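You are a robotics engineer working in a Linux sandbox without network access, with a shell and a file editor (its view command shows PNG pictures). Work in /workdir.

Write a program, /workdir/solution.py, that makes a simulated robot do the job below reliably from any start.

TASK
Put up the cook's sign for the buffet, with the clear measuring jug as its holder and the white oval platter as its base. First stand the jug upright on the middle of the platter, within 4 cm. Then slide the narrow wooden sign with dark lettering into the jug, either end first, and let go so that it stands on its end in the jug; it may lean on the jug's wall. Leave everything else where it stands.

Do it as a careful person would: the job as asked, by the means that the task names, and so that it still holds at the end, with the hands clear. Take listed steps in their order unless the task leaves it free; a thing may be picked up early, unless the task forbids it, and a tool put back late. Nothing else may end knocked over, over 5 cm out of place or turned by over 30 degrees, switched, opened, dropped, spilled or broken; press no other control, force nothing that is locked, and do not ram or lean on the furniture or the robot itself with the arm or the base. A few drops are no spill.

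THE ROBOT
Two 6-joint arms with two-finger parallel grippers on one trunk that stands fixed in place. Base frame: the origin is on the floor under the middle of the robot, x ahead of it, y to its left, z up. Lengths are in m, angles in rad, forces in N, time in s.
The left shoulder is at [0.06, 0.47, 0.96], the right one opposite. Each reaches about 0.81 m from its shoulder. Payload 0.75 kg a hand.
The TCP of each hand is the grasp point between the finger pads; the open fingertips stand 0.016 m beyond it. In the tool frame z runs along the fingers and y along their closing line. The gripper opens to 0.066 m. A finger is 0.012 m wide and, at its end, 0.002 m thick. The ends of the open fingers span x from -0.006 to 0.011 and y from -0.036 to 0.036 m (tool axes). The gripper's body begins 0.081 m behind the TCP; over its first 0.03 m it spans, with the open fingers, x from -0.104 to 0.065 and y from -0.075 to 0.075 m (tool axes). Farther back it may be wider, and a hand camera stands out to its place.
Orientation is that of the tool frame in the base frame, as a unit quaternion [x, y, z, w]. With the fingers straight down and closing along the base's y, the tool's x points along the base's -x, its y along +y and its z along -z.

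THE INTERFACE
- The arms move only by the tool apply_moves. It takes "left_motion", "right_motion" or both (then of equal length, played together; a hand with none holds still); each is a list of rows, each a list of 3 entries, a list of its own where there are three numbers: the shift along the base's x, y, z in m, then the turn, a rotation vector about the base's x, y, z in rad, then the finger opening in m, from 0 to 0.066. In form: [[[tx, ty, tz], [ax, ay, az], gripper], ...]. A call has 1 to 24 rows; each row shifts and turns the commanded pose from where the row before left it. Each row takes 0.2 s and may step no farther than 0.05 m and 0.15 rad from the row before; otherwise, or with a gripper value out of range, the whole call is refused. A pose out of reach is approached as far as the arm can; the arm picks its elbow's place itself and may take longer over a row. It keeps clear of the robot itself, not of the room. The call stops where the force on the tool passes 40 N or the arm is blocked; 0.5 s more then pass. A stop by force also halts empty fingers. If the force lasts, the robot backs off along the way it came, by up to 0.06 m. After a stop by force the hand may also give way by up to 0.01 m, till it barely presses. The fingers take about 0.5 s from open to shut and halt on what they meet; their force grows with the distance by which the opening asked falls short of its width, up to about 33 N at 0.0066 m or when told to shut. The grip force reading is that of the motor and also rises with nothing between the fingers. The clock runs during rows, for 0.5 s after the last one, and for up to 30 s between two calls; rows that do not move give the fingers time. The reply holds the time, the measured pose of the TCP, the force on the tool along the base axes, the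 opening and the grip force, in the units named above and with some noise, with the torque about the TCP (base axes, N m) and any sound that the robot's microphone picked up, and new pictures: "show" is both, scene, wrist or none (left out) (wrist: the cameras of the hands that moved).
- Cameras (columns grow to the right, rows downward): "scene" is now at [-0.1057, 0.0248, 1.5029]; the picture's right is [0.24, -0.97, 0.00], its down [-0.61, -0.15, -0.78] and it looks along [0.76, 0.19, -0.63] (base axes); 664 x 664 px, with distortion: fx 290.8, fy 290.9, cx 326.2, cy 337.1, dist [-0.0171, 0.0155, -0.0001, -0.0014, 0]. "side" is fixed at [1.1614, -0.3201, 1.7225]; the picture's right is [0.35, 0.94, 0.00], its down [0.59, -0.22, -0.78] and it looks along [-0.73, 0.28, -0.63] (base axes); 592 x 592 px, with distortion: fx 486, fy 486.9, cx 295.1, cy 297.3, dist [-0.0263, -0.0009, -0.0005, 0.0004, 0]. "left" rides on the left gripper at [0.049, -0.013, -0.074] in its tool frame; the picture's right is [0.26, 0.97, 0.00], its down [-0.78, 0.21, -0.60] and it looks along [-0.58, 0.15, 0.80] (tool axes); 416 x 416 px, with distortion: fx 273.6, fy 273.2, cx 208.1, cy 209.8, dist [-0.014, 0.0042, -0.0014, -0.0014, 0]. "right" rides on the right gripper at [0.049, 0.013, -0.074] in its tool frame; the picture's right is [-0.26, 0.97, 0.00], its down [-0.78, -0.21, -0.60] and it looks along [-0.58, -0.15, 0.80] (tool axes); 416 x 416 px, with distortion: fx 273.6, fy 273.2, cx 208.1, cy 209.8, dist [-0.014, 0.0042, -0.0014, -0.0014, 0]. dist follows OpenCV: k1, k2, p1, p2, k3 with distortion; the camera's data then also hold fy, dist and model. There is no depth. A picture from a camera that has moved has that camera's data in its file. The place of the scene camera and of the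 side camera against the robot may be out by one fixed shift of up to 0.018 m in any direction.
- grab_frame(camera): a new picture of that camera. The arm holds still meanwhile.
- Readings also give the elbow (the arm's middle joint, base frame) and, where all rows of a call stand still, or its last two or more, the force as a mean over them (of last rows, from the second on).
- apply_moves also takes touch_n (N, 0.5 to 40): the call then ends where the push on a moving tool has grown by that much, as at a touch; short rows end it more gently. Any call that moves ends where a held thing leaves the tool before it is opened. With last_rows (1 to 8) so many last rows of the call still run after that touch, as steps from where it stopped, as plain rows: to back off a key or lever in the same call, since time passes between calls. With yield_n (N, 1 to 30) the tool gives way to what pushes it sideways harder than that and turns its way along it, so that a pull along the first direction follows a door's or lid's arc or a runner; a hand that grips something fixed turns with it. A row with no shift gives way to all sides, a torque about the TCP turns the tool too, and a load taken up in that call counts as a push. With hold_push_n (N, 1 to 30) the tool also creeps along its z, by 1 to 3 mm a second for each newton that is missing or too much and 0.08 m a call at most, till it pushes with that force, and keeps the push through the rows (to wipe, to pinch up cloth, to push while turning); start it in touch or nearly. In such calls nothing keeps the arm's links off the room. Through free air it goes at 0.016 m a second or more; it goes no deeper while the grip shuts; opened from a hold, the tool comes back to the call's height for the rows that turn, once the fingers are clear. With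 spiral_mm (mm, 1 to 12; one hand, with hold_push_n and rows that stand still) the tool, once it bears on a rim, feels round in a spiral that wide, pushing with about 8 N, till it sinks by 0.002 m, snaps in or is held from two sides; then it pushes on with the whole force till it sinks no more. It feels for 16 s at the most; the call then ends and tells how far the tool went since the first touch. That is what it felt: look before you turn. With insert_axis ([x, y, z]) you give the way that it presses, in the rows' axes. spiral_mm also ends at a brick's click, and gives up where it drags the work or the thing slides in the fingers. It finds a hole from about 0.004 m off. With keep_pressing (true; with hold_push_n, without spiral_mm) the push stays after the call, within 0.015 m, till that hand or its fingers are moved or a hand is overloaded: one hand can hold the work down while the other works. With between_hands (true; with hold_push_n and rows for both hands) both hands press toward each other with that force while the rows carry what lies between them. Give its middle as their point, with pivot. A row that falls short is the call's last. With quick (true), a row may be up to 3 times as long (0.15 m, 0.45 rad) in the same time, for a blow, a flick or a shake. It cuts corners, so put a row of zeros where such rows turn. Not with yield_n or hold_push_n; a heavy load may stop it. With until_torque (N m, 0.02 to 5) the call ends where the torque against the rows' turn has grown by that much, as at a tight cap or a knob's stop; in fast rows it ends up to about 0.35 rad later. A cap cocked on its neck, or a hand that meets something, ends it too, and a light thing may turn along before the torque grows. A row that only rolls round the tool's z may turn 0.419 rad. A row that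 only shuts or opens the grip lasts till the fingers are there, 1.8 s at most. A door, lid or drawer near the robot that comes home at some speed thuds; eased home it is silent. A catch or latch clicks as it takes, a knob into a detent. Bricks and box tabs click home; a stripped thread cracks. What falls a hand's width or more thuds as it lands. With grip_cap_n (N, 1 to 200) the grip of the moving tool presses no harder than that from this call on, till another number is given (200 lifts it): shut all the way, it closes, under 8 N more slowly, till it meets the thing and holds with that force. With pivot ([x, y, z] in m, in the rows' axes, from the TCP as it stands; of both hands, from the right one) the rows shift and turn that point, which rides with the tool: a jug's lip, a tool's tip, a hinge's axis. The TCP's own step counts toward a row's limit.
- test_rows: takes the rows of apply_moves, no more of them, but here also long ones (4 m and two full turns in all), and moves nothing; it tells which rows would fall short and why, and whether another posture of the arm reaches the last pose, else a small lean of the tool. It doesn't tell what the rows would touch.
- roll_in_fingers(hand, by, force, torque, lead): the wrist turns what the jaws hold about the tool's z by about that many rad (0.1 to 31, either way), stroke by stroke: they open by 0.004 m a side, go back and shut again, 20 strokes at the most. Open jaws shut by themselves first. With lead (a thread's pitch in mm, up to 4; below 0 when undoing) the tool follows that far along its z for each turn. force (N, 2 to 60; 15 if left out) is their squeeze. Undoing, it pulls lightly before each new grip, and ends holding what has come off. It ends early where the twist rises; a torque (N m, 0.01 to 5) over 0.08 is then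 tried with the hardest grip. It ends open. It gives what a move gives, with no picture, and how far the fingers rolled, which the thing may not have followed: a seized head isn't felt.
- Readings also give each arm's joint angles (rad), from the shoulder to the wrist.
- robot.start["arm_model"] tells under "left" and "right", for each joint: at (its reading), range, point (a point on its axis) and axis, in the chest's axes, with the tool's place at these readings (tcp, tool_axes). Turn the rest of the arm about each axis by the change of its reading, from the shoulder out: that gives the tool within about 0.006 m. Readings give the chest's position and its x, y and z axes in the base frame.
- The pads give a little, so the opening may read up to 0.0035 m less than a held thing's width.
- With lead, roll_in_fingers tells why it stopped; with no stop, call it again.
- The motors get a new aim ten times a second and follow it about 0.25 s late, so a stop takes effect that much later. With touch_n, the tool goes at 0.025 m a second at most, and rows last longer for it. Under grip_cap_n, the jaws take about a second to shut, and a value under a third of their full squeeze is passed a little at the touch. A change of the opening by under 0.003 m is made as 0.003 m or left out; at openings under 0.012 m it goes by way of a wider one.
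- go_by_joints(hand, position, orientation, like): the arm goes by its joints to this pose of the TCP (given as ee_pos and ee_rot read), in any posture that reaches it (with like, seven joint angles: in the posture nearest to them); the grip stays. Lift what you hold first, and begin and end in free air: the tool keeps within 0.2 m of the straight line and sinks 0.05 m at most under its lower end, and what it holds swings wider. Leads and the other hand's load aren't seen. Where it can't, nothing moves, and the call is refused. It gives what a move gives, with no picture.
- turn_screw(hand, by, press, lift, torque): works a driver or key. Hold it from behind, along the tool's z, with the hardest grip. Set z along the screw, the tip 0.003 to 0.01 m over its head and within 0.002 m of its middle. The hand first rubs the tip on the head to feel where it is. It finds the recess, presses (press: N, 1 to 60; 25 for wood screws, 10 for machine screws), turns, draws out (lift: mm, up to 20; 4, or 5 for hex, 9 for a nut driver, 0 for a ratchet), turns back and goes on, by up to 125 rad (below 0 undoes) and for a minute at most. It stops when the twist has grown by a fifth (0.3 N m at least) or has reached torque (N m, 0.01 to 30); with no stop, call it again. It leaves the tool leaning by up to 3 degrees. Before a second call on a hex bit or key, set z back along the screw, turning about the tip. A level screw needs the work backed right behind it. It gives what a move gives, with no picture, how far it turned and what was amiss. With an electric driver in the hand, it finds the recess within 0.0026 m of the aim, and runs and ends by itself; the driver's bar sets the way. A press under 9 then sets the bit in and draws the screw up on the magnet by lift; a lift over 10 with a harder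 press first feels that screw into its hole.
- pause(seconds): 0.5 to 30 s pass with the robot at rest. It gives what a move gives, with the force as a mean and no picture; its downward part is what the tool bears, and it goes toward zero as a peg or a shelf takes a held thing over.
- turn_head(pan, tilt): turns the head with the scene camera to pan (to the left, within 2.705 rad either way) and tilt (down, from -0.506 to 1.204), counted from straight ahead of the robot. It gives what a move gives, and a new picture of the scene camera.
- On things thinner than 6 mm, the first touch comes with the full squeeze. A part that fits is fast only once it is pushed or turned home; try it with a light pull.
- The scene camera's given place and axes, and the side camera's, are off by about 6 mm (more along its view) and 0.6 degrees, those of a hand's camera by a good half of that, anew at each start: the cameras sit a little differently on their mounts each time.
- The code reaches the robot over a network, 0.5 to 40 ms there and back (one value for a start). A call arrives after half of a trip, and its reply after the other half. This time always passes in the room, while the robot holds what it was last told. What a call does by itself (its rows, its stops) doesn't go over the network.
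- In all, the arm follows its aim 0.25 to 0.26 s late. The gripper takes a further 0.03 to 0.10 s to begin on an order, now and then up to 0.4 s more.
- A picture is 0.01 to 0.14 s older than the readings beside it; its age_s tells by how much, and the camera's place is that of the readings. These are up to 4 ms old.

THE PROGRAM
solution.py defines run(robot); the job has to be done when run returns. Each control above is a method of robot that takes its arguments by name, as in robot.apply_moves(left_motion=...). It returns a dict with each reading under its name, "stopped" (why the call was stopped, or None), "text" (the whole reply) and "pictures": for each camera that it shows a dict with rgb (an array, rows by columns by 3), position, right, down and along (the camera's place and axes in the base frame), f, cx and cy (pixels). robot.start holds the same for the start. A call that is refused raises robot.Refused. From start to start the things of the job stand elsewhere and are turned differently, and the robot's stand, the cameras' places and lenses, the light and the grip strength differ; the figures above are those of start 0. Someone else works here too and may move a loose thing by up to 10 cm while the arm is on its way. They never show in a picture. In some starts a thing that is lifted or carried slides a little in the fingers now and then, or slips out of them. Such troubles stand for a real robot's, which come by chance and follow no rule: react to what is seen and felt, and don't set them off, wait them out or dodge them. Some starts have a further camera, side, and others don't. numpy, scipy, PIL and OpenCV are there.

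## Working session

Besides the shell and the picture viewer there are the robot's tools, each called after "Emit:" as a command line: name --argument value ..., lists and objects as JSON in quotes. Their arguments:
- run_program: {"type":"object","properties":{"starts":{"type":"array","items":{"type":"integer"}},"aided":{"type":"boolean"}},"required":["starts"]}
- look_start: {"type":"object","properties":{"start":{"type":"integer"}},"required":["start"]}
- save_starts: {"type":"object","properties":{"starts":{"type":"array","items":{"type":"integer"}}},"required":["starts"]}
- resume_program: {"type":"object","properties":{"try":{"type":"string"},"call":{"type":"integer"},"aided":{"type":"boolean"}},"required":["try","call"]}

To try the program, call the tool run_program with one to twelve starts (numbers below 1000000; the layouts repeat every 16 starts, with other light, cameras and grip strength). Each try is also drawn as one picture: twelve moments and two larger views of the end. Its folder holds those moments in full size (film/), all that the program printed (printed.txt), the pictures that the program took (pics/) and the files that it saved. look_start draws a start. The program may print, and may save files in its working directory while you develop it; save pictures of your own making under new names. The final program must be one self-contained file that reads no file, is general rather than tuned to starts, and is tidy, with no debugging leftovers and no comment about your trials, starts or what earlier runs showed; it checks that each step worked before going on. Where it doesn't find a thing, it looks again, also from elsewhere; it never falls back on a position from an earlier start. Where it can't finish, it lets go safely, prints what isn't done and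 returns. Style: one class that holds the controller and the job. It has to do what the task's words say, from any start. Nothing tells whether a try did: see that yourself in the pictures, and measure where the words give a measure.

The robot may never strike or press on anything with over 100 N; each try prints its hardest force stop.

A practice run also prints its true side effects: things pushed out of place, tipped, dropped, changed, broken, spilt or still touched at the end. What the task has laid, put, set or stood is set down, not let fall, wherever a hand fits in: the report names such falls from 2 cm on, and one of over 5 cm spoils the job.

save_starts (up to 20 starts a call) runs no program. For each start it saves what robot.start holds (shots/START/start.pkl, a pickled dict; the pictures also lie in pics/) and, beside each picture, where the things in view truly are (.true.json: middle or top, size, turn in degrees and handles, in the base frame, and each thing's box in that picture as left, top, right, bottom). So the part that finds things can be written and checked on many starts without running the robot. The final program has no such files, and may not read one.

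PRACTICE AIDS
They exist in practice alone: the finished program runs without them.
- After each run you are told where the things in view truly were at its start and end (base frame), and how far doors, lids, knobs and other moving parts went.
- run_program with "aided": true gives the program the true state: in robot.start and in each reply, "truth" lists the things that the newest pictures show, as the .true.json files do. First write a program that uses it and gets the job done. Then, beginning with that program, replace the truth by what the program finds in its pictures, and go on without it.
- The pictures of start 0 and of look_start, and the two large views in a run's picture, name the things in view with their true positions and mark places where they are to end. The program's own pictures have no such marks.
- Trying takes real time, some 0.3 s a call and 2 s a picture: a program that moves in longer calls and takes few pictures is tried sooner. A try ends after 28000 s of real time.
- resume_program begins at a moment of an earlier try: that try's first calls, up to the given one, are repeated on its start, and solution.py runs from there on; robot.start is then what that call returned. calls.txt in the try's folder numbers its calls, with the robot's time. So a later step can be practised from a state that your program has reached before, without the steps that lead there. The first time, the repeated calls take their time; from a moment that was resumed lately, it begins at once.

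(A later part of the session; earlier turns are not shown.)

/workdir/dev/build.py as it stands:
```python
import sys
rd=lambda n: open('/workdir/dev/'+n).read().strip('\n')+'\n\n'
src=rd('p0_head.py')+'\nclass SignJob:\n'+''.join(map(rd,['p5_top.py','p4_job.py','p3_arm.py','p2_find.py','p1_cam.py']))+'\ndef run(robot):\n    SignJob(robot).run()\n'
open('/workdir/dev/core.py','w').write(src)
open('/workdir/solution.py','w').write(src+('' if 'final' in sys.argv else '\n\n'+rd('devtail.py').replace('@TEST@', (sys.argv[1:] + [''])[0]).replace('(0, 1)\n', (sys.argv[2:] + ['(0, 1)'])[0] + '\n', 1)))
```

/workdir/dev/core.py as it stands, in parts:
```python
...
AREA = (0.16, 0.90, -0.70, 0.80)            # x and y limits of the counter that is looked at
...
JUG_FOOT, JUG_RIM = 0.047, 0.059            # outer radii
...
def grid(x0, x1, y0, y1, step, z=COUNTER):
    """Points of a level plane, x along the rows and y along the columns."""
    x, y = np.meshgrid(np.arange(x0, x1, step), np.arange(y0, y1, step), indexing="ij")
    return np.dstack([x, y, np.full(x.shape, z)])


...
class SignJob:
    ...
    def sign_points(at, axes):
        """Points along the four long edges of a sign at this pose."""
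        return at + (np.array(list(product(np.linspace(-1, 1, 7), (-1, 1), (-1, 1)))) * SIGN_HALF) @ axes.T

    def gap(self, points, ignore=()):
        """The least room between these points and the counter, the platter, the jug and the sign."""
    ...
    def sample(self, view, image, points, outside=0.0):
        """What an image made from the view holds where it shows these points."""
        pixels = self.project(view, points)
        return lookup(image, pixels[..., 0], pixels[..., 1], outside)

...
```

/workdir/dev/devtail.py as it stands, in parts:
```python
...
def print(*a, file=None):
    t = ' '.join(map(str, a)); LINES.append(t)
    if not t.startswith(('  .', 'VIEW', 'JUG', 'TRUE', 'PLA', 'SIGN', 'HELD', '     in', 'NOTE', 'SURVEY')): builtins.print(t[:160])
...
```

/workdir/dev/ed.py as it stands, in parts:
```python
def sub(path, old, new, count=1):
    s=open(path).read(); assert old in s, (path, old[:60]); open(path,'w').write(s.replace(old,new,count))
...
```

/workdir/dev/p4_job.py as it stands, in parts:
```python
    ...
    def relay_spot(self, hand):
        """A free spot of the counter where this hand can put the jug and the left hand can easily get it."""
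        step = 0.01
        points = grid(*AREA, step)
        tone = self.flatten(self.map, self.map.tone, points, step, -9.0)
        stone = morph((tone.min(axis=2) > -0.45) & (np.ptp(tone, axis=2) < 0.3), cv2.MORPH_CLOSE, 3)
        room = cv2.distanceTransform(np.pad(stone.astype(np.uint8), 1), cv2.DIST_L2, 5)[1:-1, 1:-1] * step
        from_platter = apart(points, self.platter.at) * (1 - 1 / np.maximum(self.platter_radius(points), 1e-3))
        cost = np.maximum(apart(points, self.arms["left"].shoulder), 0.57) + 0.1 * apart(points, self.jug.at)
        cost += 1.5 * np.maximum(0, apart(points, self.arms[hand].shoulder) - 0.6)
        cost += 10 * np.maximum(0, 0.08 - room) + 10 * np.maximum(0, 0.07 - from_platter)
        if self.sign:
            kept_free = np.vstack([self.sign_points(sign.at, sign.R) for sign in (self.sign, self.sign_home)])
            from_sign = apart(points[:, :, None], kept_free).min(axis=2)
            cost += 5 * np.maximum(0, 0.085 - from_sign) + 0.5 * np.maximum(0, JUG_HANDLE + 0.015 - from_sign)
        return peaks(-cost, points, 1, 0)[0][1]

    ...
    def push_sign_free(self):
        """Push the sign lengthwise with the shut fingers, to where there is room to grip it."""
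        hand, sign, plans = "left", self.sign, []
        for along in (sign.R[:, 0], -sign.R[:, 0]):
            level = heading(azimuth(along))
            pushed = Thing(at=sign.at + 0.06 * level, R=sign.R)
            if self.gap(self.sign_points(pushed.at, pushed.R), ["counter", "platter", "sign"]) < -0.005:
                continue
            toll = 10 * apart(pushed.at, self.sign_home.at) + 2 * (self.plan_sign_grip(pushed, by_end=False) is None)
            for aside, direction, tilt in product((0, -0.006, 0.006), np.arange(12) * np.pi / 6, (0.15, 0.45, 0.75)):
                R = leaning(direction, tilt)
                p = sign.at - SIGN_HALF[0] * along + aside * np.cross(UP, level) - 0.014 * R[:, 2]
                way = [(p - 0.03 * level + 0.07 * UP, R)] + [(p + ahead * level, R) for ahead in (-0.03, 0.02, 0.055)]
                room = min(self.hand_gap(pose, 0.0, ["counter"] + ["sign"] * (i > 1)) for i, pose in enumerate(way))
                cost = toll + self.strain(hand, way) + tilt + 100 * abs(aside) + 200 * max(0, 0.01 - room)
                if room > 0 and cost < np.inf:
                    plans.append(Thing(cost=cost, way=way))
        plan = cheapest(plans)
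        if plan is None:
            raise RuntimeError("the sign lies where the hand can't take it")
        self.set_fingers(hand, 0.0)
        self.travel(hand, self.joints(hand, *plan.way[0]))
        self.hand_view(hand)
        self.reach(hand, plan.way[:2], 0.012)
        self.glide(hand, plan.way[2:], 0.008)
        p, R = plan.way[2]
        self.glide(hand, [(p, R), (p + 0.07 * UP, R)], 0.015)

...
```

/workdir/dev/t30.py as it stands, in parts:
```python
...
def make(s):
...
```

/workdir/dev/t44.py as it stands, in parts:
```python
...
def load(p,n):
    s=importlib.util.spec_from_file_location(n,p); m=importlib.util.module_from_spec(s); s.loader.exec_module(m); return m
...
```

```bash
cd /workdir/dev; cat ed.py; cat p2_find.py; sed -n 95,135p p3_arm.py
```

```text
def sub(path, old, new, count=1):
    s=open(path).read(); assert old in s, (path, old[:60]); open(path,'w').write(s.replace(old,new,count))
def between(path, a, b, new):
    s=open(path).read(); i=s.index(a); j=s.index(b,i) if b else len(s); open(path,'w').write(s[:i]+new+s[j:])
    # ---------------------------------------------------------------- finding the things

    def find_platter(self, views):
        """The smooth white oval that these views show, or None."""
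        step = 0.004
        points = grid(*AREA, step, COUNTER + PLATTER_RIM - 0.002)
        votes = np.zeros(points.shape[:2], np.float32)
        for view in views:
            tone = self.flatten(view, blur(view.tone, 0.5), points, step, -9.0)
            rough = morph(tone.mean(axis=2), cv2.MORPH_GRADIENT, 3)
            pale = (tone.min(axis=2) > -0.45) & (np.ptp(tone, axis=2) < 0.15)
            pale |= self.sample(view, view.rgb, points).min(axis=2) > 225
            if pale.sum() > 500:
                white = np.clip(1.5 - rough / max(0.3 * np.percentile(rough[pale], 75), 0.035), 0, 1) * pale
                votes += (2 * white - 1) * self.sample(view, view.clear * (1 - view.olive), points)
        votes = np.clip(votes, -1, 1)
        habit = 0.06 * (apart(points, self.platter.at) < 0.015) if self.platter else 0.0
        around, best = grid_around(np.zeros(3), 52.5 * step, step) + step / 2, None
        for yaw in np.arange(0, np.pi, np.pi / 36):
            radius = np.linalg.norm((around @ turn(yaw * UP))[..., :2] / (PLATTER_AXES - 0.005), axis=2)
            inside, edge, beyond = radius < 1, (radius > 0.85) & (radius < 1), (radius >= 1) & (radius < 1.17)
            kernel = (inside / inside.sum() + edge / edge.sum() - 2 * beyond / beyond.sum()) / 4
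            score = cv2.filter2D(votes, -1, kernel.astype(np.float32), borderType=cv2.BORDER_CONSTANT)
            score, at = peaks(score + habit, points, 1, 0)[0]
            if best is None or score > best.score:
                best = Thing(at=np.array([at[0], at[1], COUNTER + PLATTER_WELL]), yaw=yaw, score=score)
        return best if best.score > 0.4 else None

    def guess_jugs(self, view):
        """Likely places of the jug in one far view: where the counter looks dimmed and greenish."""
        red, green, blue = view.tone.transpose(2, 0, 1)
        bright = morph(green, cv2.MORPH_DILATE, 3)
        shade = 0.5 * np.clip(bright, -0.35, 0.1) + 0.5 * np.clip(green, -0.5, 0.1)
        shade -= 1.5 * np.clip(green - 0.7 * red - 0.3 * blue, -0.05, 0.05)
        plain = ((bright > -0.5) & (np.ptp(view.tone, axis=2) < 0.25)).astype(np.float32)
        points = grid(*AREA, 0.008)
        away = heading(azimuth(points - view.p))
        across = np.cross(UP, away)

        def mean(image, sideways, heights=np.linspace(0, 0.09, 7), nearer=0.0):
            spots = (points + s * (JUG_FOOT + JUG_TAPER * z) * across + z * UP - nearer * away
                     for s, z in product(sideways, heights))
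            return np.mean([self.sample(view, image, spot, -0.4) for spot in spots], axis=0)

        inner, outer, middle = np.array([0.3, 0.6, 0.85]), np.array([1.2, 1.45, 1.7]), np.linspace(-0.7, 0.7, 6)
        left, right = (mean(shade, side * outer) - mean(shade, side * inner) for side in (1, -1))
        front = mean(shade, middle, (0, 0.01), 0.07) - mean(shade, middle, (0, 0.01, 0.02), 0.03)
        score = np.minimum(left, right) + (left + right) / 4 + 0.4 * np.clip(front, 0, 0.2) + mean(plain, middle) - 1
        score[np.minimum(*(apart(points, arm.shoulder) for arm in self.arms.values())) > 0.8] = -np.inf
        return [at for _, at in peaks(score, points, 4, 0.1)]

    def glass_edges(self, view, others, near, faint):
        """Edges that the view shows in front of the counter and the other views don't."""
        step = max(0.0012, 0.8 * (view.p[2] - COUNTER) / view.lens[0, 0])
        points = grid_around(self.meet(view.p, near + 0.1 * UP - view.p), 0.36, step)

        def flat(source):
            usable = self.sample(source, source.clear * (1 - source.olive), points) > 0.99
            return blur(self.flatten(source, source.tone @ np.float32([1.5, -0.8, 0.3]), points, step), 1.3), usable

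        own, own_usable = flat(view)
        total, weights = np.zeros(own.shape + (2,), np.float32), np.zeros_like(own)
        for other in others:
            behind, usable = flat(other)
            usable = morph(usable & own_usable, cv2.MORPH_ERODE, 7)
            slope = np.dstack(np.gradient(own - behind))
            power = (slope ** 2).sum(axis=2)
            noise = blur(np.minimum(power, 0.02 ** 2), 6, usable) + 0.001 ** 2
            weight = usable * 1e-6 / noise
            total += slope * (weight / np.sqrt(power + 2 * noise + faint ** 2))[..., None]
            weights += weight
        return Thing(view=view, slope=total / (weights[..., None] + 1e-6), corner=points[0, 0], step=step)

    def darkening(self, edges, points, directions):
        """How clearly the view gets darker at these points of the jug, going in these directions."""
        cells = (self.meet(edges.view.p, points - edges.view.p) - edges.corner) / edges.step
        return -(lookup(edges.slope, cells[..., 1], cells[..., 0]) * directions[..., :2]).sum(axis=-1)

    def outline_score(self, edges, feet):
        """How well rim, sides and foot of a jug at each of these places lie on the edges."""
        out = heading(np.linspace(0, 2 * np.pi, 60, endpoint=False))
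        feet = feet.reshape(-1, 1, 3)
        camera = edges.view.p - feet
        cone = JUG_FOOT + JUG_TAPER * camera[..., 2]
        outer_face = (camera * out).sum(axis=-1) - cone
        rim = self.darkening(edges, feet + JUG_RIM * out + JUG_HEIGHT * UP, -out) * np.tanh(-outer_face / 0.015)
        foot = self.darkening(edges, feet + JUG_FOOT * out, -out) * (outer_face > 0)
        score = rim.sum(axis=1) + 0.5 * foot.sum(axis=1)
        grazing = cone / np.maximum(apart(camera, 0), cone)
        heights = np.linspace(0.01, 0.13, 12)[:, None]
        for side in (1, -1):
            normal = heading(azimuth(camera) + side * np.arccos(grazing))
            wall = feet + (JUG_FOOT + JUG_TAPER * heights + 0.0005) * normal + heights * UP
            score += self.darkening(edges, wall, -normal).sum(axis=1) * np.sqrt(1 - grazing[:, 0] ** 2)
        return score / 80

    def handle_score(self, edges, foot):
        """How well the handle, turned to each of YAWS, lies on the edges."""
        out = heading(YAWS)[:, None]
        line = foot + HANDLE_LINE[:, :1] * out + HANDLE_LINE[:, 1:] * UP
        along, across = np.gradient(line, axis=1), np.cross(UP, out)
        wide = HANDLE_HALF[0] * across
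        thick = HANDLE_HALF[1] * np.cross(along / np.linalg.norm(along, axis=-1, keepdims=True), across)
        normal = np.cross(along, line - edges.view.p)
        a, b = ((normal * axis).sum(axis=-1, keepdims=True) for axis in (wide, thick))
        half, normal = (a * wide + b * thick) / np.hypot(a, b), heading(azimuth(normal))
        return (self.darkening(edges, line + half, -normal) + self.darkening(edges, line - half, normal)).mean(axis=1)

    def spout_score(self, edges, foot):
        """How much better than a round rim the spout, opposite each of YAWS, lies on the edges."""
        aside = np.linspace(-0.42, 0.42, 15)
        out = heading(YAWS[:, None] + np.pi + aside)
        bulge = (JUG_SPOUT - JUG_RIM) * np.exp(-(aside / 0.37) ** 2)

        def fit(radius, flare):
            lip = foot + radius[:, None] * out + JUG_HEIGHT * UP
            normal = heading(azimuth(np.gradient(lip, axis=1)) - np.pi / 2)
            inner_face = ((lip - edges.view.p) * (normal - flare * UP)).sum(axis=-1)
            return (self.darkening(edges, lip, -normal) * np.tanh(inner_face / 0.015)).mean(axis=1)

        return fit(JUG_RIM + bulge, 0.4) - 0.7 * fit(JUG_RIM + 0 * bulge, JUG_TAPER)

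    def find_jug(self, view, others, near, half=0.13, faint=0.0):
        """The best place within half of near for an upright jug that this view shows and the others don't."""
        edges = self.glass_edges(view, others, near, faint)
        at, score = near, 0.0
        for size, step in ((half, 0.002), (0.002, 0.0005)):
            feet = grid_around(self.resting(at), size, step).reshape(-1, 3)
            score, at = peaks(self.outline_score(edges, feet), feet, 1, 0)[0]
        return Thing(at=at, score=score, turns=self.handle_score(edges, at) + self.spout_score(edges, at))

    def resting(self, point):
        """The spot of the counter or the platter under this point."""
        on_platter = self.platter is not None and self.platter_radius(point) < 0.8
        return np.array([point[0], point[1], COUNTER + PLATTER_WELL * on_platter])

    def platter_radius(self, points):
        """0 at the platter's middle and 1 at its edge."""
        local = (points - self.platter.at) @ turn(self.platter.yaw * UP)
        return np.linalg.norm(local[..., :2] / PLATTER_AXES, axis=-1)

    def sign_cover(self, view, at, axes, pixels, softness):
        """How far a sign at this pose covers each of the pixels, from 0 to 1."""
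        corners = self.project(view, at + (CORNERS * (SIGN_HALF - 0.001)) @ axes.T)
        hull = corners[cv2.convexHull(corners.astype(np.float32), returnPoints=False).ravel()]
        sides = np.roll(hull, -1, axis=0) - hull
        normals = sides[:, ::-1] * (1, -1) / (np.linalg.norm(sides, axis=1, keepdims=True) + 1e-9)
        outside = (pixels @ normals.T - (hull * normals).sum(axis=1)).max(axis=1)
        return 0.5 - 0.5 * np.tanh((outside + 0.4) / softness)

    def fit_sign(self, views, at, axes, leeway):
        """Shift and turn the sign, in its own axes and by about leeway, onto what the views show."""
        change, leeway = np.zeros(6), np.array(leeway)

        def pose(values):
            return at + axes @ (values * leeway)[:3], axes @ turn((values * leeway)[3:])

        for coarseness in (0.012, 0.004, 0.001):
            patches = []
            for view in views:
                centre, now = pose(change)
                scale = view.lens[0, 0] / np.linalg.norm(centre - view.p)
                rows, columns = np.nonzero(view.clear)
                pixels = np.column_stack([columns, rows])
                margin = (0.012 + 2 * coarseness) * scale
                pixels = pixels[self.sign_cover(view, centre, now, pixels, margin) > 0.1]
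                pixels = pixels[::len(pixels) // 1500 + 1]
                if len(pixels) > 50:
                    softness = max(1.0, coarseness * scale)
                    olive = blur(view.olive, 0.8 * softness, view.clear)[tuple(pixels.T[::-1])]
                    patches.append((view, pixels, softness, olive))

            def misfit(values):
                parts = [(self.sign_cover(view, *pose(values), pixels, softness) - olive) * 25 / np.sqrt(len(pixels))
                         for view, pixels, softness, olive in patches]
                return np.concatenate(parts + [2 * values])

            change = least_squares(misfit, change + 1e-3, max_nfev=20).x
        overlaps = []
        for view, pixels, _, olive in patches:
            cover = self.sign_cover(view, *pose(change), pixels, 1.0)
            if cover.sum() > 30:
                overlaps.append(np.minimum(cover, olive).sum() / np.maximum(cover, olive).sum())
        return Thing(at=pose(change)[0], R=pose(change)[1], score=min(overlaps, default=0.0), overlaps=overlaps)

    def sign_may_lie(self, spot):
        """Anywhere on the counter at first; once it has been seen, only around its way from there to the platter."""
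        if self.sign_home:
            first, last = self.sign_home.at, self.platter.at
            return apart(spot, (first + last) / 2) < apart(first, last) / 2 + 0.2
        return AREA[0] < spot[0] < AREA[1] and AREA[2] < spot[1] < AREA[3]

    def find_sign(self, views):
        """The sign, on its edge, its face or its end, as all these views show it, or None."""
        fits = []
        for view in views:
            _, labels, stats, _ = cv2.connectedComponentsWithStats(view.olive.astype(np.uint8))
            for label in np.argsort(-stats[1:, cv2.CC_STAT_AREA])[:40] + 1:
                pixels = np.argwhere(labels == label)[::2, ::-1]
                spots = self.meet(view.p, self.rays(view, pixels) @ view.R.T, COUNTER + 0.025)
                centre = spots.mean(axis=0)
                if len(spots) < 40 or not self.sign_may_lie(centre):
                    continue
                spread, directions = np.linalg.eigh(np.cov(spots[:, :2].T))
                if not (0.02 ** 2 < spread[1] < 0.1 ** 2 and spread[0] > 0.003 ** 2):
                    continue
                along, nearest = turn(azimuth(directions[:, 1]) * UP), spots[apart(spots, view.p).argmin()]
                rolled, raised = turn([np.pi / 2, 0, 0]), turn([0, np.pi / 2, 0])
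                on_edge = centre, along, (0.1, 0.1, 0.003, 0.02, 0.03, 1.0)
                on_face = centre, along @ rolled, (0.1, 0.003, 0.1, 0.03, 1.0, 0.04)
                on_end = [(nearest, along @ R, (0.003, 0.1, 0.1, 1.0, 0.05, 0.05)) for R in (raised, raised @ rolled)]
                for spot, axes, leeway in [on_edge, on_face] + on_end:
                    middle = self.resting(spot) + np.abs(axes[2]) @ SIGN_HALF * UP
                    fits.append(self.fit_sign(views, middle, axes, leeway))
        best = max(fits, key=lambda fit: fit.score, default=None)
        if best is None:
            return None
        slanting = self.fit_sign(views, best.at, best.R, (0.02, 0.02, 0.02, 0.2, 0.2, 0.2))
        if slanting.score > best.score + (0.04 if len(slanting.overlaps) > 1 else 0.12):
            best = slanting
        return best if best.score > 0.68 else None

    def find_standing_sign(self, views):
        """The sign if these views show it on its end in the jug, else None."""
        centre = self.jug.at + (JUG_FLOOR + SIGN_HALF[0]) * UP
        if not any(self.sample(view, view.olive, centre + grid_around(0.04 * UP, 0.04, 0.004)).any() for view in views):
            return None
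        on_end, leeway = turn([0, np.pi / 2, 0]), (0.006, 0.03, 0.03, 1.0, 0.4, 0.4)
        fits = [self.fit_sign(views, centre, turn(yaw * UP) @ on_end, leeway) for yaw in np.radians([0, 60, 120])]
        best = max(fits, key=lambda fit: fit.score)
        return best if best.score > 0.5 and self.in_jug(best) else None

    def in_jug(self, sign):
        """True if the sign is on its end, with its middle within the jug and its foot on the jug's floor."""
        height = sign.at[2] - self.jug.at[2] - JUG_FLOOR
        return abs(sign.R[2, 0]) > 0.75 and apart(sign.at, self.jug.at) < 0.04 and abs(height - SIGN_HALF[0]) < 0.02
        def box(at, axes, half):
            beyond = np.abs((points - at) @ axes) - half
            return np.linalg.norm(np.maximum(beyond, 0), axis=1) + np.minimum(beyond.max(axis=1), 0)

        gaps = {"counter": points[:, 2] - COUNTER}
        if self.platter:
            radius = np.maximum(self.platter_radius(points), 1e-3)
            height = np.interp(radius, (0.6, 0.97), (PLATTER_WELL, PLATTER_RIM))
            gaps["platter"] = np.maximum(apart(points, self.platter.at) * (1 - 1 / radius), gaps["counter"] - height)
        if self.jug:
            foot, axes = self.jug.at, turn(self.jug.yaw * UP)
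            z = points[:, 2] - foot[2]
            wall = JUG_FOOT + JUG_TAPER * np.minimum(z, JUG_HEIGHT)
            gaps["wall"] = np.maximum(apart(points, foot) - wall, z - JUG_HEIGHT)
            gaps["handle"] = box(foot + axes @ (0.08, 0, 0.087), axes, (JUG_HANDLE - 0.08, HANDLE_HALF[0], 0.056))
            gaps["spout"] = box(foot + axes @ (-0.06, 0, JUG_HEIGHT - 0.015), axes, (JUG_SPOUT - 0.06, 0.016, 0.015))
        if self.sign:
            gaps["sign"] = box(self.sign.at, self.sign.R, SIGN_HALF)
        return min(gap.min() for name, gap in gaps.items() if name not in ignore)

    def hand_gap(self, pose, opening=OPEN, ignore=()):
        return self.gap(np.vstack(self.hand_points(*pose, opening)), ignore)

    def check(self, hand, reply):
        """Take in the reply to a move, and make sure that nothing stopped the hand or fell out of it."""
        arm, self.now = self.arms[hand], reply
        if arm.load and reply[hand + "_opening"] < arm.load.least_opening:
            name, arm.load = arm.load.name, None
            if name == "jug":
                self.expected = [self.pose(hand)[0]]
            raise RuntimeError(f"the {name} slipped out of the {hand} hand")
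        if reply["stopped"]:
            raise RuntimeError(reply["stopped"])

    def command(self, hand, rows, **options):
        """Send these (shift, turn) rows to the arm, in as many calls as they need."""
        motion = [[shift.tolist(), spin.tolist(), float(self.arms[hand].opening)] for shift, spin in rows]
        for first in range(0, len(motion), 24):
            self.check(hand, self.robot.apply_moves(**{hand + "_motion": motion[first:first + 24]}, **options))

    def aim_at(self, hand, before, q):
```

```bash
cd /workdir/dev; cat > t52.py <<'E'
from t30 import *
import os
from multiprocessing import Pool
def one(s):
    job=make(s); job.sign_home=job.sign
    e=-job.from_edge(np.zeros(3)) if hasattr(job,'from_edge') else 0
    return s,e,[job.relay_spot(h) for h in ('left','right')]
if __name__=='__main__':
    ss=sorted(int(s) for s in os.listdir('/workdir/shots'))
    r=Pool(4).map(one,ss); pickle.dump(r,open(sys.argv[1],'wb'))
E
python3 t52.py /tmp/old.pkl
python3 - <<'E'
import sys; sys.path.insert(0,'/workdir/dev')
from ed import *
sub('/workdir/dev/p2_find.py','''    def resting(self, point):''','''    def from_edge(self, points):
        """How far the points lie behind the counter's front edge, the line across which the map brightens most."""
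        strip = grid(AREA[0], 0.55, -0.3, 0.4, 0.004)
        profile = np.median(self.sample(self.map, self.map.tone, strip)[..., 1], axis=1)
        return points[..., 0] - strip[2 + (profile[4:] - profile[:-4]).argmax(), 0, 0]

    def resting(self, point):''')
sub('/workdir/dev/p4_job.py','''        cost += 10 * np.maximum(0, 0.08 - room) + 10 * np.maximum(0, 0.07 - from_platter)
''','''        cost += 10 * np.maximum(0, 0.08 - room) + 10 * np.maximum(0, 0.07 - from_platter)
        cost[self.from_edge(points) < JUG_FOOT + 0.015] = np.inf
''')
sub('/workdir/dev/p4_job.py','''            if self.gap(self.sign_points(pushed.at, pushed.R), ["counter", "platter", "sign"]) < -0.005:
                continue
''','''            jammed = self.gap(self.sign_points(pushed.at, pushed.R), ["counter", "platter", "sign"]) < -0.005
            if jammed or self.from_edge(pushed.at) < 0.04:
                continue
''')
E
python3 build.py none; python3 t52.py /tmp/new.pkl; python3 - <<'E'
import pickle,numpy as np
o,n=(pickle.load(open(f'/tmp/{k}.pkl','rb')) for k in ('old','new'))
for L in range(16):
    print(L,' | '.join(f"{a[0]} e{b[1]:.3f} {a[2][1][0]-b[1]:.3f}>{b[2][1][0]-b[1]:.3f}" + ('' if all(np.abs(a[2][k]-b[2][k]).max()<0.025 for k in (0,1)) else f" *{a[2][1][:2].round(2)}{b[2][1][:2].round(2)}") for a,b in zip(o,n) if a[0]%16==L))
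E
```

```text
0 0 e0.332 0.068>0.068 | 16 e0.348 0.072>0.072 | 32 e0.336 0.064>0.064 | 48 e0.356 0.064>0.064 | 64 e0.336 0.074>0.074 | 40000 e0.336 0.074>0.074
1 1 e0.332 0.068>0.068 | 17 e0.332 0.068>0.068 | 33 e0.332 0.068>0.068 | 49 e0.332 0.068>0.068 | 65 e0.336 0.064>0.064 | 40001 e0.336 0.064>0.064
2 2 e0.244 0.156>0.156 | 18 e0.220 0.180>0.180 | 34 e0.236 0.164>0.164 | 50 e0.236 0.164>0.164 | 66 e0.244 0.156>0.156 | 146 e0.252 0.148>0.148 | 40002 e0.232 0.168>0.168
3 3 e0.396 0.064>0.064 | 19 e0.384 0.066>0.066 | 35 e0.396 0.064>0.064 | 51 e0.384 0.066>0.066 | 67 e0.384 0.076>0.076 | 40003 e0.408 0.072>0.072
4 4 e0.272 0.078>0.078 | 20 e0.292 0.068>0.068 | 36 e0.268 0.082>0.082 | 52 e0.284 0.076>0.076 | 68 e0.276 0.074>0.074 | 40004 e0.284 0.076>0.076
5 5 e0.300 0.080>0.080 | 21 e0.284 0.066>0.066 | 37 e0.288 0.072>0.072 | 53 e0.272 0.078>0.078 | 69 e0.280 0.070>0.070 | 40005 e0.300 0.080>0.080
6 6 e0.340 0.070>0.070 | 22 e0.332 0.068>0.068 | 38 e0.352 0.068>0.068 | 54 e0.332 0.078>0.078 | 70 e0.340 0.070>0.070 | 40006 e0.328 0.062>0.062
7 7 e0.332 0.068>0.068 | 23 e0.340 0.070>0.070 | 39 e0.332 0.068>0.068 | 55 e0.340 0.070>0.070 | 71 e0.348 0.072>0.072 | 40007 e0.332 0.068>0.068
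8 8 e0.332 0.068>0.068 | 24 e0.332 0.058>0.068 | 40 e0.328 0.062>0.062 | 56 e0.332 0.068>0.068 | 72 e0.332 0.068>0.068 | 40008 e0.336 0.054>0.064
9 9 e0.292 0.088>0.088 | 25 e0.292 0.088>0.088 | 41 e0.300 0.080>0.080 | 57 e0.288 0.092>0.092 | 73 e0.296 0.084>0.084 | 169 e0.284 0.096>0.096 | 40009 e0.284 0.096>0.096
10 10 e0.332 0.058>0.068 | 26 e0.336 0.074>0.074 | 42 e0.332 0.068>0.068 | 58 e0.340 0.070>0.070 | 74 e0.348 0.062>0.062 | 40010 e0.344 -0.014>0.066 *[ 0.33 -0.03][ 0.41 -0.04]
11 11 e0.228 0.082>0.082 | 27 e0.240 0.070>0.070 | 43 e0.232 0.078>0.078 | 59 e0.248 0.102>0.102 | 75 e0.240 0.070>0.070 | 40011 e0.248 0.102>0.102
12 12 e0.348 0.062>0.062 | 28 e0.348 0.072>0.072 | 44 e0.344 0.076>0.076 | 60 e0.344 0.066>0.066 | 40012 e0.332 0.068>0.068
13 13 e0.236 0.164>0.164 | 29 e0.244 0.156>0.156 | 45 e0.248 0.152>0.152 | 61 e0.236 0.164>0.164 | 173 e0.236 0.164>0.164 | 40013 e0.244 0.156>0.156
14 14 e0.292 0.068>0.068 | 30 e0.280 0.080>0.080 | 46 e0.288 0.072>0.072 | 62 e0.280 0.080>0.080 | 158 e0.292 0.068>0.068 | 40014 e0.284 0.076>0.076
15 15 e0.236 0.094>0.094 | 31 e0.228 0.102>0.102 | 47 e0.252 0.078>0.078 | 63 e0.252 0.078>0.078 | 175 e0.244 0.086>0.086 | 31215 e0.236 0.094>0.094 | 40015 e0.240 0.090>0.090
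```

Emit:
save_starts --starts '[200,201,202,203,204,205,206,207,208,209,210,211,212,213,214,215,216,217,218,219]'

```text
shots/200: start.pkl, pics/000_scene.true.json, pics/000_right.true.json, pics/000_left.true.json, pics/000_side.true.json
shots/201: start.pkl, pics/000_scene.true.json, pics/000_right.true.json, pics/000_left.true.json, pics/000_side.true.json
shots/202: start.pkl, pics/000_scene.true.json, pics/000_right.true.json, pics/000_left.true.json, pics/000_side.true.json
shots/203: start.pkl, pics/000_scene.true.json, pics/000_right.true.json, pics/000_left.true.json, pics/000_side.true.json
shots/204: start.pkl, pics/000_scene.true.json, pics/000_right.true.json, pics/000_left.true.json, pics/000_side.true.json
shots/205: start.pkl, pics/000_scene.true.json, pics/000_right.true.json, pics/000_left.true.json, pics/000_side.true.json
shots/206: start.pkl, pics/000_scene.true.json, pics/000_right.true.json, pics/000_left.true.json, pics/000_side.true.json
shots/207: start.pkl, pics/000_scene.true.json, pics/000_right.true.json, pics/000_left.true.json, pics/000_side.true.json
shots/208: start.pkl, pics/000_scene.true.json, pics/000_right.true.json, pics/000_left.true.json, pics/000_side.true.json
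shots/209: start.pkl, pics/000_scene.true.json, pics/000_right.true.json, pics/000_left.true.json, pics/000_side.true.json
shots/210: start.pkl, pics/000_scene.true.json, pics/000_right.true.json, pics/000_left.true.json, pics/000_side.true.json
shots/211: start.pkl, pics/000_scene.true.json, pics/000_right.true.json, pics/000_left.true.json, pics/000_side.true.json
shots/212: start.pkl, pics/000_scene.true.json, pics/000_right.true.json, pics/000_left.true.json, pics/000_side.true.json
shots/213: start.pkl, pics/000_scene.true.json, pics/000_right.true.json, pics/000_left.true.json, pics/000_side.true.json
shots/214: start.pkl, pics/000_scene.true.json, pics/000_right.true.json, pics/000_left.true.json, pics/000_side.true.json
shots/215: start.pkl, pics/000_scene.true.json, pics/000_right.true.json, pics/000_left.true.json, pics/000_side.true.json
shots/216: start.pkl, pics/000_scene.true.json, pics/000_right.true.json, pics/000_left.true.json, pics/000_side.true.json
shots/217: start.pkl, pics/000_scene.true.json, pics/000_right.true.json, pics/000_left.true.json, pics/000_side.true.json
shots/218: start.pkl, pics/000_scene.true.json, pics/000_right.true.json, pics/000_left.true.json, pics/000_side.true.json
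shots/219: start.pkl, pics/000_scene.true.json, pics/000_right.true.json, pics/000_left.true.json, pics/000_side.true.json
```

Emit:
save_starts --starts '[220,221,222,223,224,225,226,227,228,229,230,231,232,233,234,235,236,237,238,239]'

```text
shots/220: start.pkl, pics/000_scene.true.json, pics/000_right.true.json, pics/000_left.true.json, pics/000_side.true.json
shots/221: start.pkl, pics/000_scene.true.json, pics/000_right.true.json, pics/000_left.true.json, pics/000_side.true.json
shots/222: start.pkl, pics/000_scene.true.json, pics/000_right.true.json, pics/000_left.true.json, pics/000_side.true.json
shots/223: start.pkl, pics/000_scene.true.json, pics/000_right.true.json, pics/000_left.true.json, pics/000_side.true.json
shots/224: start.pkl, pics/000_scene.true.json, pics/000_right.true.json, pics/000_left.true.json, pics/000_side.true.json
shots/225: start.pkl, pics/000_scene.true.json, pics/000_right.true.json, pics/000_left.true.json, pics/000_side.true.json
shots/226: start.pkl, pics/000_scene.true.json, pics/000_right.true.json, pics/000_left.true.json, pics/000_side.true.json
shots/227: start.pkl, pics/000_scene.true.json, pics/000_right.true.json, pics/000_left.true.json, pics/000_side.true.json
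shots/228: start.pkl, pics/000_scene.true.json, pics/000_right.true.json, pics/000_left.true.json, pics/000_side.true.json
shots/229: start.pkl, pics/000_scene.true.json, pics/000_right.true.json, pics/000_left.true.json, pics/000_side.true.json
shots/230: start.pkl, pics/000_scene.true.json, pics/000_right.true.json, pics/000_left.true.json, pics/000_side.true.json
shots/231: start.pkl, pics/000_scene.true.json, pics/000_right.true.json, pics/000_left.true.json, pics/000_side.true.json
shots/232: start.pkl, pics/000_scene.true.json, pics/000_right.true.json, pics/000_left.true.json, pics/000_side.true.json
shots/233: start.pkl, pics/000_scene.true.json, pics/000_right.true.json, pics/000_left.true.json, pics/000_side.true.json
shots/234: start.pkl, pics/000_scene.true.json, pics/000_right.true.json, pics/000_left.true.json, pics/000_side.true.json
shots/235: start.pkl, pics/000_scene.true.json, pics/000_right.true.json, pics/000_left.true.json, pics/000_side.true.json
shots/236: start.pkl, pics/000_scene.true.json, pics/000_right.true.json, pics/000_left.true.json, pics/000_side.true.json
shots/237: start.pkl, pics/000_scene.true.json, pics/000_right.true.json, pics/000_left.true.json, pics/000_side.true.json
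shots/238: start.pkl, pics/000_scene.true.json, pics/000_right.true.json, pics/000_left.true.json, pics/000_side.true.json
shots/239: start.pkl, pics/000_scene.true.json, pics/000_right.true.json, pics/000_left.true.json, pics/000_side.true.json
```

Emit:
save_starts --starts '[240,241,242,243,244,245,246,247,248,249,250,251,252,253,254,255,256,257,258,259]'

```text
shots/240: start.pkl, pics/000_scene.true.json, pics/000_right.true.json, pics/000_left.true.json, pics/000_side.true.json
shots/241: start.pkl, pics/000_scene.true.json, pics/000_right.true.json, pics/000_left.true.json, pics/000_side.true.json
shots/242: start.pkl, pics/000_scene.true.json, pics/000_right.true.json, pics/000_left.true.json, pics/000_side.true.json
shots/243: start.pkl, pics/000_scene.true.json, pics/000_right.true.json, pics/000_left.true.json, pics/000_side.true.json
shots/244: start.pkl, pics/000_scene.true.json, pics/000_right.true.json, pics/000_left.true.json, pics/000_side.true.json
shots/245: start.pkl, pics/000_scene.true.json, pics/000_right.true.json, pics/000_left.true.json, pics/000_side.true.json
shots/246: start.pkl, pics/000_scene.true.json, pics/000_right.true.json, pics/000_left.true.json, pics/000_side.true.json
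shots/247: start.pkl, pics/000_scene.true.json, pics/000_right.true.json, pics/000_left.true.json, pics/000_side.true.json
shots/248: start.pkl, pics/000_scene.true.json, pics/000_right.true.json, pics/000_left.true.json, pics/000_side.true.json
shots/249: start.pkl, pics/000_scene.true.json, pics/000_right.true.json, pics/000_left.true.json, pics/000_side.true.json
shots/250: start.pkl, pics/000_scene.true.json, pics/000_right.true.json, pics/000_left.true.json, pics/000_side.true.json
shots/251: start.pkl, pics/000_scene.true.json, pics/000_right.true.json, pics/000_left.true.json, pics/000_side.true.json
shots/252: start.pkl, pics/000_scene.true.json, pics/000_right.true.json, pics/000_left.true.json, pics/000_side.true.json
shots/253: start.pkl, pics/000_scene.true.json, pics/000_right.true.json, pics/000_left.true.json, pics/000_side.true.json
shots/254: start.pkl, pics/000_scene.true.json, pics/000_right.true.json, pics/000_left.true.json, pics/000_side.true.json
shots/255: start.pkl, pics/000_scene.true.json, pics/000_right.true.json, pics/000_left.true.json, pics/000_side.true.json
shots/256: start.pkl, pics/000_scene.true.json, pics/000_right.true.json, pics/000_left.true.json, pics/000_side.true.json
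shots/257: start.pkl, pics/000_scene.true.json, pics/000_right.true.json, pics/000_left.true.json, pics/000_side.true.json
shots/258: start.pkl, pics/000_scene.true.json, pics/000_right.true.json, pics/000_left.true.json, pics/000_side.true.json
shots/259: start.pkl, pics/000_scene.true.json, pics/000_right.true.json, pics/000_left.true.json, pics/000_side.true.json
```

Emit:
save_starts --starts '[260,261,262,263,264,265,266,267,268,269,270,271,272,273,274,275,276,277,278,279]'

```text
shots/260: start.pkl, pics/000_scene.true.json, pics/000_right.true.json, pics/000_left.true.json, pics/000_side.true.json
shots/261: start.pkl, pics/000_scene.true.json, pics/000_right.true.json, pics/000_left.true.json, pics/000_side.true.json
shots/262: start.pkl, pics/000_scene.true.json, pics/000_right.true.json, pics/000_left.true.json, pics/000_side.true.json
shots/263: start.pkl, pics/000_scene.true.json, pics/000_right.true.json, pics/000_left.true.json, pics/000_side.true.json
shots/264: start.pkl, pics/000_scene.true.json, pics/000_right.true.json, pics/000_left.true.json, pics/000_side.true.json
shots/265: start.pkl, pics/000_scene.true.json, pics/000_right.true.json, pics/000_left.true.json, pics/000_side.true.json
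shots/266: start.pkl, pics/000_scene.true.json, pics/000_right.true.json, pics/000_left.true.json, pics/000_side.true.json
shots/267: start.pkl, pics/000_scene.true.json, pics/000_right.true.json, pics/000_left.true.json, pics/000_side.true.json
shots/268: start.pkl, pics/000_scene.true.json, pics/000_right.true.json, pics/000_left.true.json, pics/000_side.true.json
shots/269: start.pkl, pics/000_scene.true.json, pics/000_right.true.json, pics/000_left.true.json, pics/000_side.true.json
shots/270: start.pkl, pics/000_scene.true.json, pics/000_right.true.json, pics/000_left.true.json, pics/000_side.true.json
shots/271: start.pkl, pics/000_scene.true.json, pics/000_right.true.json, pics/000_left.true.json, pics/000_side.true.json
shots/272: start.pkl, pics/000_scene.true.json, pics/000_right.true.json, pics/000_left.true.json, pics/000_side.true.json
shots/273: start.pkl, pics/000_scene.true.json, pics/000_right.true.json, pics/000_left.true.json, pics/000_side.true.json
shots/274: start.pkl, pics/000_scene.true.json, pics/000_right.true.json, pics/000_left.true.json, pics/000_side.true.json
shots/275: start.pkl, pics/000_scene.true.json, pics/000_right.true.json, pics/000_left.true.json, pics/000_side.true.json
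shots/276: start.pkl, pics/000_scene.true.json, pics/000_right.true.json, pics/000_left.true.json, pics/000_side.true.json
shots/277: start.pkl, pics/000_scene.true.json, pics/000_right.true.json, pics/000_left.true.json, pics/000_side.true.json
shots/278: start.pkl, pics/000_scene.true.json, pics/000_right.true.json, pics/000_left.true.json, pics/000_side.true.json
shots/279: start.pkl, pics/000_scene.true.json, pics/000_right.true.json, pics/000_left.true.json, pics/000_side.true.json
```

Emit:
save_starts --starts '[280,281,282,283,284,285,286,287,288,289,290,291,292,293,294,295,296,297,298,299]'

```text
shots/280: start.pkl, pics/000_scene.true.json, pics/000_right.true.json, pics/000_left.true.json, pics/000_side.true.json
shots/281: start.pkl, pics/000_scene.true.json, pics/000_right.true.json, pics/000_left.true.json, pics/000_side.true.json
shots/282: start.pkl, pics/000_scene.true.json, pics/000_right.true.json, pics/000_left.true.json, pics/000_side.true.json
shots/283: start.pkl, pics/000_scene.true.json, pics/000_right.true.json, pics/000_left.true.json, pics/000_side.true.json
shots/284: start.pkl, pics/000_scene.true.json, pics/000_right.true.json, pics/000_left.true.json, pics/000_side.true.json
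shots/285: start.pkl, pics/000_scene.true.json, pics/000_right.true.json, pics/000_left.true.json, pics/000_side.true.json
shots/286: start.pkl, pics/000_scene.true.json, pics/000_right.true.json, pics/000_left.true.json, pics/000_side.true.json
shots/287: start.pkl, pics/000_scene.true.json, pics/000_right.true.json, pics/000_left.true.json, pics/000_side.true.json
shots/288: start.pkl, pics/000_scene.true.json, pics/000_right.true.json, pics/000_left.true.json, pics/000_side.true.json
shots/289: start.pkl, pics/000_scene.true.json, pics/000_right.true.json, pics/000_left.true.json, pics/000_side.true.json
shots/290: start.pkl, pics/000_scene.true.json, pics/000_right.true.json, pics/000_left.true.json, pics/000_side.true.json
shots/291: start.pkl, pics/000_scene.true.json, pics/000_right.true.json, pics/000_left.true.json, pics/000_side.true.json
shots/292: start.pkl, pics/000_scene.true.json, pics/000_right.true.json, pics/000_left.true.json, pics/000_side.true.json
shots/293: start.pkl, pics/000_scene.true.json, pics/000_right.true.json, pics/000_left.true.json, pics/000_side.true.json
shots/294: start.pkl, pics/000_scene.true.json, pics/000_right.true.json, pics/000_left.true.json, pics/000_side.true.json
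shots/295: start.pkl, pics/000_scene.true.json, pics/000_right.true.json, pics/000_left.true.json, pics/000_side.true.json
shots/296: start.pkl, pics/000_scene.true.json, pics/000_right.true.json, pics/000_left.true.json, pics/000_side.true.json
shots/297: start.pkl, pics/000_scene.true.json, pics/000_right.true.json, pics/000_left.true.json, pics/000_side.true.json
shots/298: start.pkl, pics/000_scene.true.json, pics/000_right.true.json, pics/000_left.true.json, pics/000_side.true.json
shots/299: start.pkl, pics/000_scene.true.json, pics/000_right.true.json, pics/000_left.true.json, pics/000_side.true.json
```

Emit:
save_starts --starts '[300,301,302,303,304,305,306,307,308,309,310,311,312,313,314,315,316,317,318,319]'

```text
shots/300: start.pkl, pics/000_scene.true.json, pics/000_right.true.json, pics/000_left.true.json, pics/000_side.true.json
shots/301: start.pkl, pics/000_scene.true.json, pics/000_right.true.json, pics/000_left.true.json, pics/000_side.true.json
shots/302: start.pkl, pics/000_scene.true.json, pics/000_right.true.json, pics/000_left.true.json, pics/000_side.true.json
shots/303: start.pkl, pics/000_scene.true.json, pics/000_right.true.json, pics/000_left.true.json, pics/000_side.true.json
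shots/304: start.pkl, pics/000_scene.true.json, pics/000_right.true.json, pics/000_left.true.json, pics/000_side.true.json
shots/305: start.pkl, pics/000_scene.true.json, pics/000_right.true.json, pics/000_left.true.json, pics/000_side.true.json
shots/306: start.pkl, pics/000_scene.true.json, pics/000_right.true.json, pics/000_left.true.json, pics/000_side.true.json
shots/307: start.pkl, pics/000_scene.true.json, pics/000_right.true.json, pics/000_left.true.json, pics/000_side.true.json
shots/308: start.pkl, pics/000_scene.true.json, pics/000_right.true.json, pics/000_left.true.json, pics/000_side.true.json
shots/309: start.pkl, pics/000_scene.true.json, pics/000_right.true.json, pics/000_left.true.json, pics/000_side.true.json
shots/310: start.pkl, pics/000_scene.true.json, pics/000_right.true.json, pics/000_left.true.json, pics/000_side.true.json
shots/311: start.pkl, pics/000_scene.true.json, pics/000_right.true.json, pics/000_left.true.json, pics/000_side.true.json
shots/312: start.pkl, pics/000_scene.true.json, pics/000_right.true.json, pics/000_left.true.json, pics/000_side.true.json
shots/313: start.pkl, pics/000_scene.true.json, pics/000_right.true.json, pics/000_left.true.json, pics/000_side.true.json
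shots/314: start.pkl, pics/000_scene.true.json, pics/000_right.true.json, pics/000_left.true.json, pics/000_side.true.json
shots/315: start.pkl, pics/000_scene.true.json, pics/000_right.true.json, pics/000_left.true.json, pics/000_side.true.json
shots/316: start.pkl, pics/000_scene.true.json, pics/000_right.true.json, pics/000_left.true.json, pics/000_side.true.json
shots/317: start.pkl, pics/000_scene.true.json, pics/000_right.true.json, pics/000_left.true.json, pics/000_side.true.json
shots/318: start.pkl, pics/000_scene.true.json, pics/000_right.true.json, pics/000_left.true.json, pics/000_side.true.json
shots/319: start.pkl, pics/000_scene.true.json, pics/000_right.true.json, pics/000_left.true.json, pics/000_side.true.json
```

Emit:
save_starts --starts '[320,321,322,323,324,325,326,327,328,329,330,331,332,333,334,335,336,337,338,339]'

```text
shots/320: start.pkl, pics/000_scene.true.json, pics/000_right.true.json, pics/000_left.true.json, pics/000_side.true.json
shots/321: start.pkl, pics/000_scene.true.json, pics/000_right.true.json, pics/000_left.true.json, pics/000_side.true.json
shots/322: start.pkl, pics/000_scene.true.json, pics/000_right.true.json, pics/000_left.true.json, pics/000_side.true.json
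shots/323: start.pkl, pics/000_scene.true.json, pics/000_right.true.json, pics/000_left.true.json, pics/000_side.true.json
shots/324: start.pkl, pics/000_scene.true.json, pics/000_right.true.json, pics/000_left.true.json, pics/000_side.true.json
shots/325: start.pkl, pics/000_scene.true.json, pics/000_right.true.json, pics/000_left.true.json, pics/000_side.true.json
shots/326: start.pkl, pics/000_scene.true.json, pics/000_right.true.json, pics/000_left.true.json, pics/000_side.true.json
shots/327: start.pkl, pics/000_scene.true.json, pics/000_right.true.json, pics/000_left.true.json, pics/000_side.true.json
shots/328: start.pkl, pics/000_scene.true.json, pics/000_right.true.json, pics/000_left.true.json, pics/000_side.true.json
shots/329: start.pkl, pics/000_scene.true.json, pics/000_right.true.json, pics/000_left.true.json, pics/000_side.true.json
shots/330: start.pkl, pics/000_scene.true.json, pics/000_right.true.json, pics/000_left.true.json, pics/000_side.true.json
shots/331: start.pkl, pics/000_scene.true.json, pics/000_right.true.json, pics/000_left.true.json, pics/000_side.true.json
shots/332: start.pkl, pics/000_scene.true.json, pics/000_right.true.json, pics/000_left.true.json, pics/000_side.true.json
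shots/333: start.pkl, pics/000_scene.true.json, pics/000_right.true.json, pics/000_left.true.json, pics/000_side.true.json
shots/334: start.pkl, pics/000_scene.true.json, pics/000_right.true.json, pics/000_left.true.json, pics/000_side.true.json
shots/335: start.pkl, pics/000_scene.true.json, pics/000_right.true.json, pics/000_left.true.json, pics/000_side.true.json
shots/336: start.pkl, pics/000_scene.true.json, pics/000_right.true.json, pics/000_left.true.json, pics/000_side.true.json
shots/337: start.pkl, pics/000_scene.true.json, pics/000_right.true.json, pics/000_left.true.json, pics/000_side.true.json
shots/338: start.pkl, pics/000_scene.true.json, pics/000_right.true.json, pics/000_left.true.json, pics/000_side.true.json
shots/339: start.pkl, pics/000_scene.true.json, pics/000_right.true.json, pics/000_left.true.json, pics/000_side.true.json
```

Emit:
save_starts --starts '[340,341,342,343,344,345,346,347,348,349,350,351,352,353,354,355,356,357,358,359]'

```text
shots/340: start.pkl, pics/000_scene.true.json, pics/000_right.true.json, pics/000_left.true.json, pics/000_side.true.json
shots/341: start.pkl, pics/000_scene.true.json, pics/000_right.true.json, pics/000_left.true.json, pics/000_side.true.json
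shots/342: start.pkl, pics/000_scene.true.json, pics/000_right.true.json, pics/000_left.true.json, pics/000_side.true.json
shots/343: start.pkl, pics/000_scene.true.json, pics/000_right.true.json, pics/000_left.true.json, pics/000_side.true.json
shots/344: start.pkl, pics/000_scene.true.json, pics/000_right.true.json, pics/000_left.true.json, pics/000_side.true.json
shots/345: start.pkl, pics/000_scene.true.json, pics/000_right.true.json, pics/000_left.true.json, pics/000_side.true.json
shots/346: start.pkl, pics/000_scene.true.json, pics/000_right.true.json, pics/000_left.true.json, pics/000_side.true.json
shots/347: start.pkl, pics/000_scene.true.json, pics/000_right.true.json, pics/000_left.true.json, pics/000_side.true.json
shots/348: start.pkl, pics/000_scene.true.json, pics/000_right.true.json, pics/000_left.true.json, pics/000_side.true.json
shots/349: start.pkl, pics/000_scene.true.json, pics/000_right.true.json, pics/000_left.true.json, pics/000_side.true.json
shots/350: start.pkl, pics/000_scene.true.json, pics/000_right.true.json, pics/000_left.true.json, pics/000_side.true.json
shots/351: start.pkl, pics/000_scene.true.json, pics/000_right.true.json, pics/000_left.true.json, pics/000_side.true.json
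shots/352: start.pkl, pics/000_scene.true.json, pics/000_right.true.json, pics/000_left.true.json, pics/000_side.true.json
shots/353: start.pkl, pics/000_scene.true.json, pics/000_right.true.json, pics/000_left.true.json, pics/000_side.true.json
shots/354: start.pkl, pics/000_scene.true.json, pics/000_right.true.json, pics/000_left.true.json, pics/000_side.true.json
shots/355: start.pkl, pics/000_scene.true.json, pics/000_right.true.json, pics/000_left.true.json, pics/000_side.true.json
shots/356: start.pkl, pics/000_scene.true.json, pics/000_right.true.json, pics/000_left.true.json, pics/000_side.true.json
shots/357: start.pkl, pics/000_scene.true.json, pics/000_right.true.json, pics/000_left.true.json, pics/000_side.true.json
shots/358: start.pkl, pics/000_scene.true.json, pics/000_right.true.json, pics/000_left.true.json, pics/000_side.true.json
shots/359: start.pkl, pics/000_scene.true.json, pics/000_right.true.json, pics/000_left.true.json, pics/000_side.true.json
```

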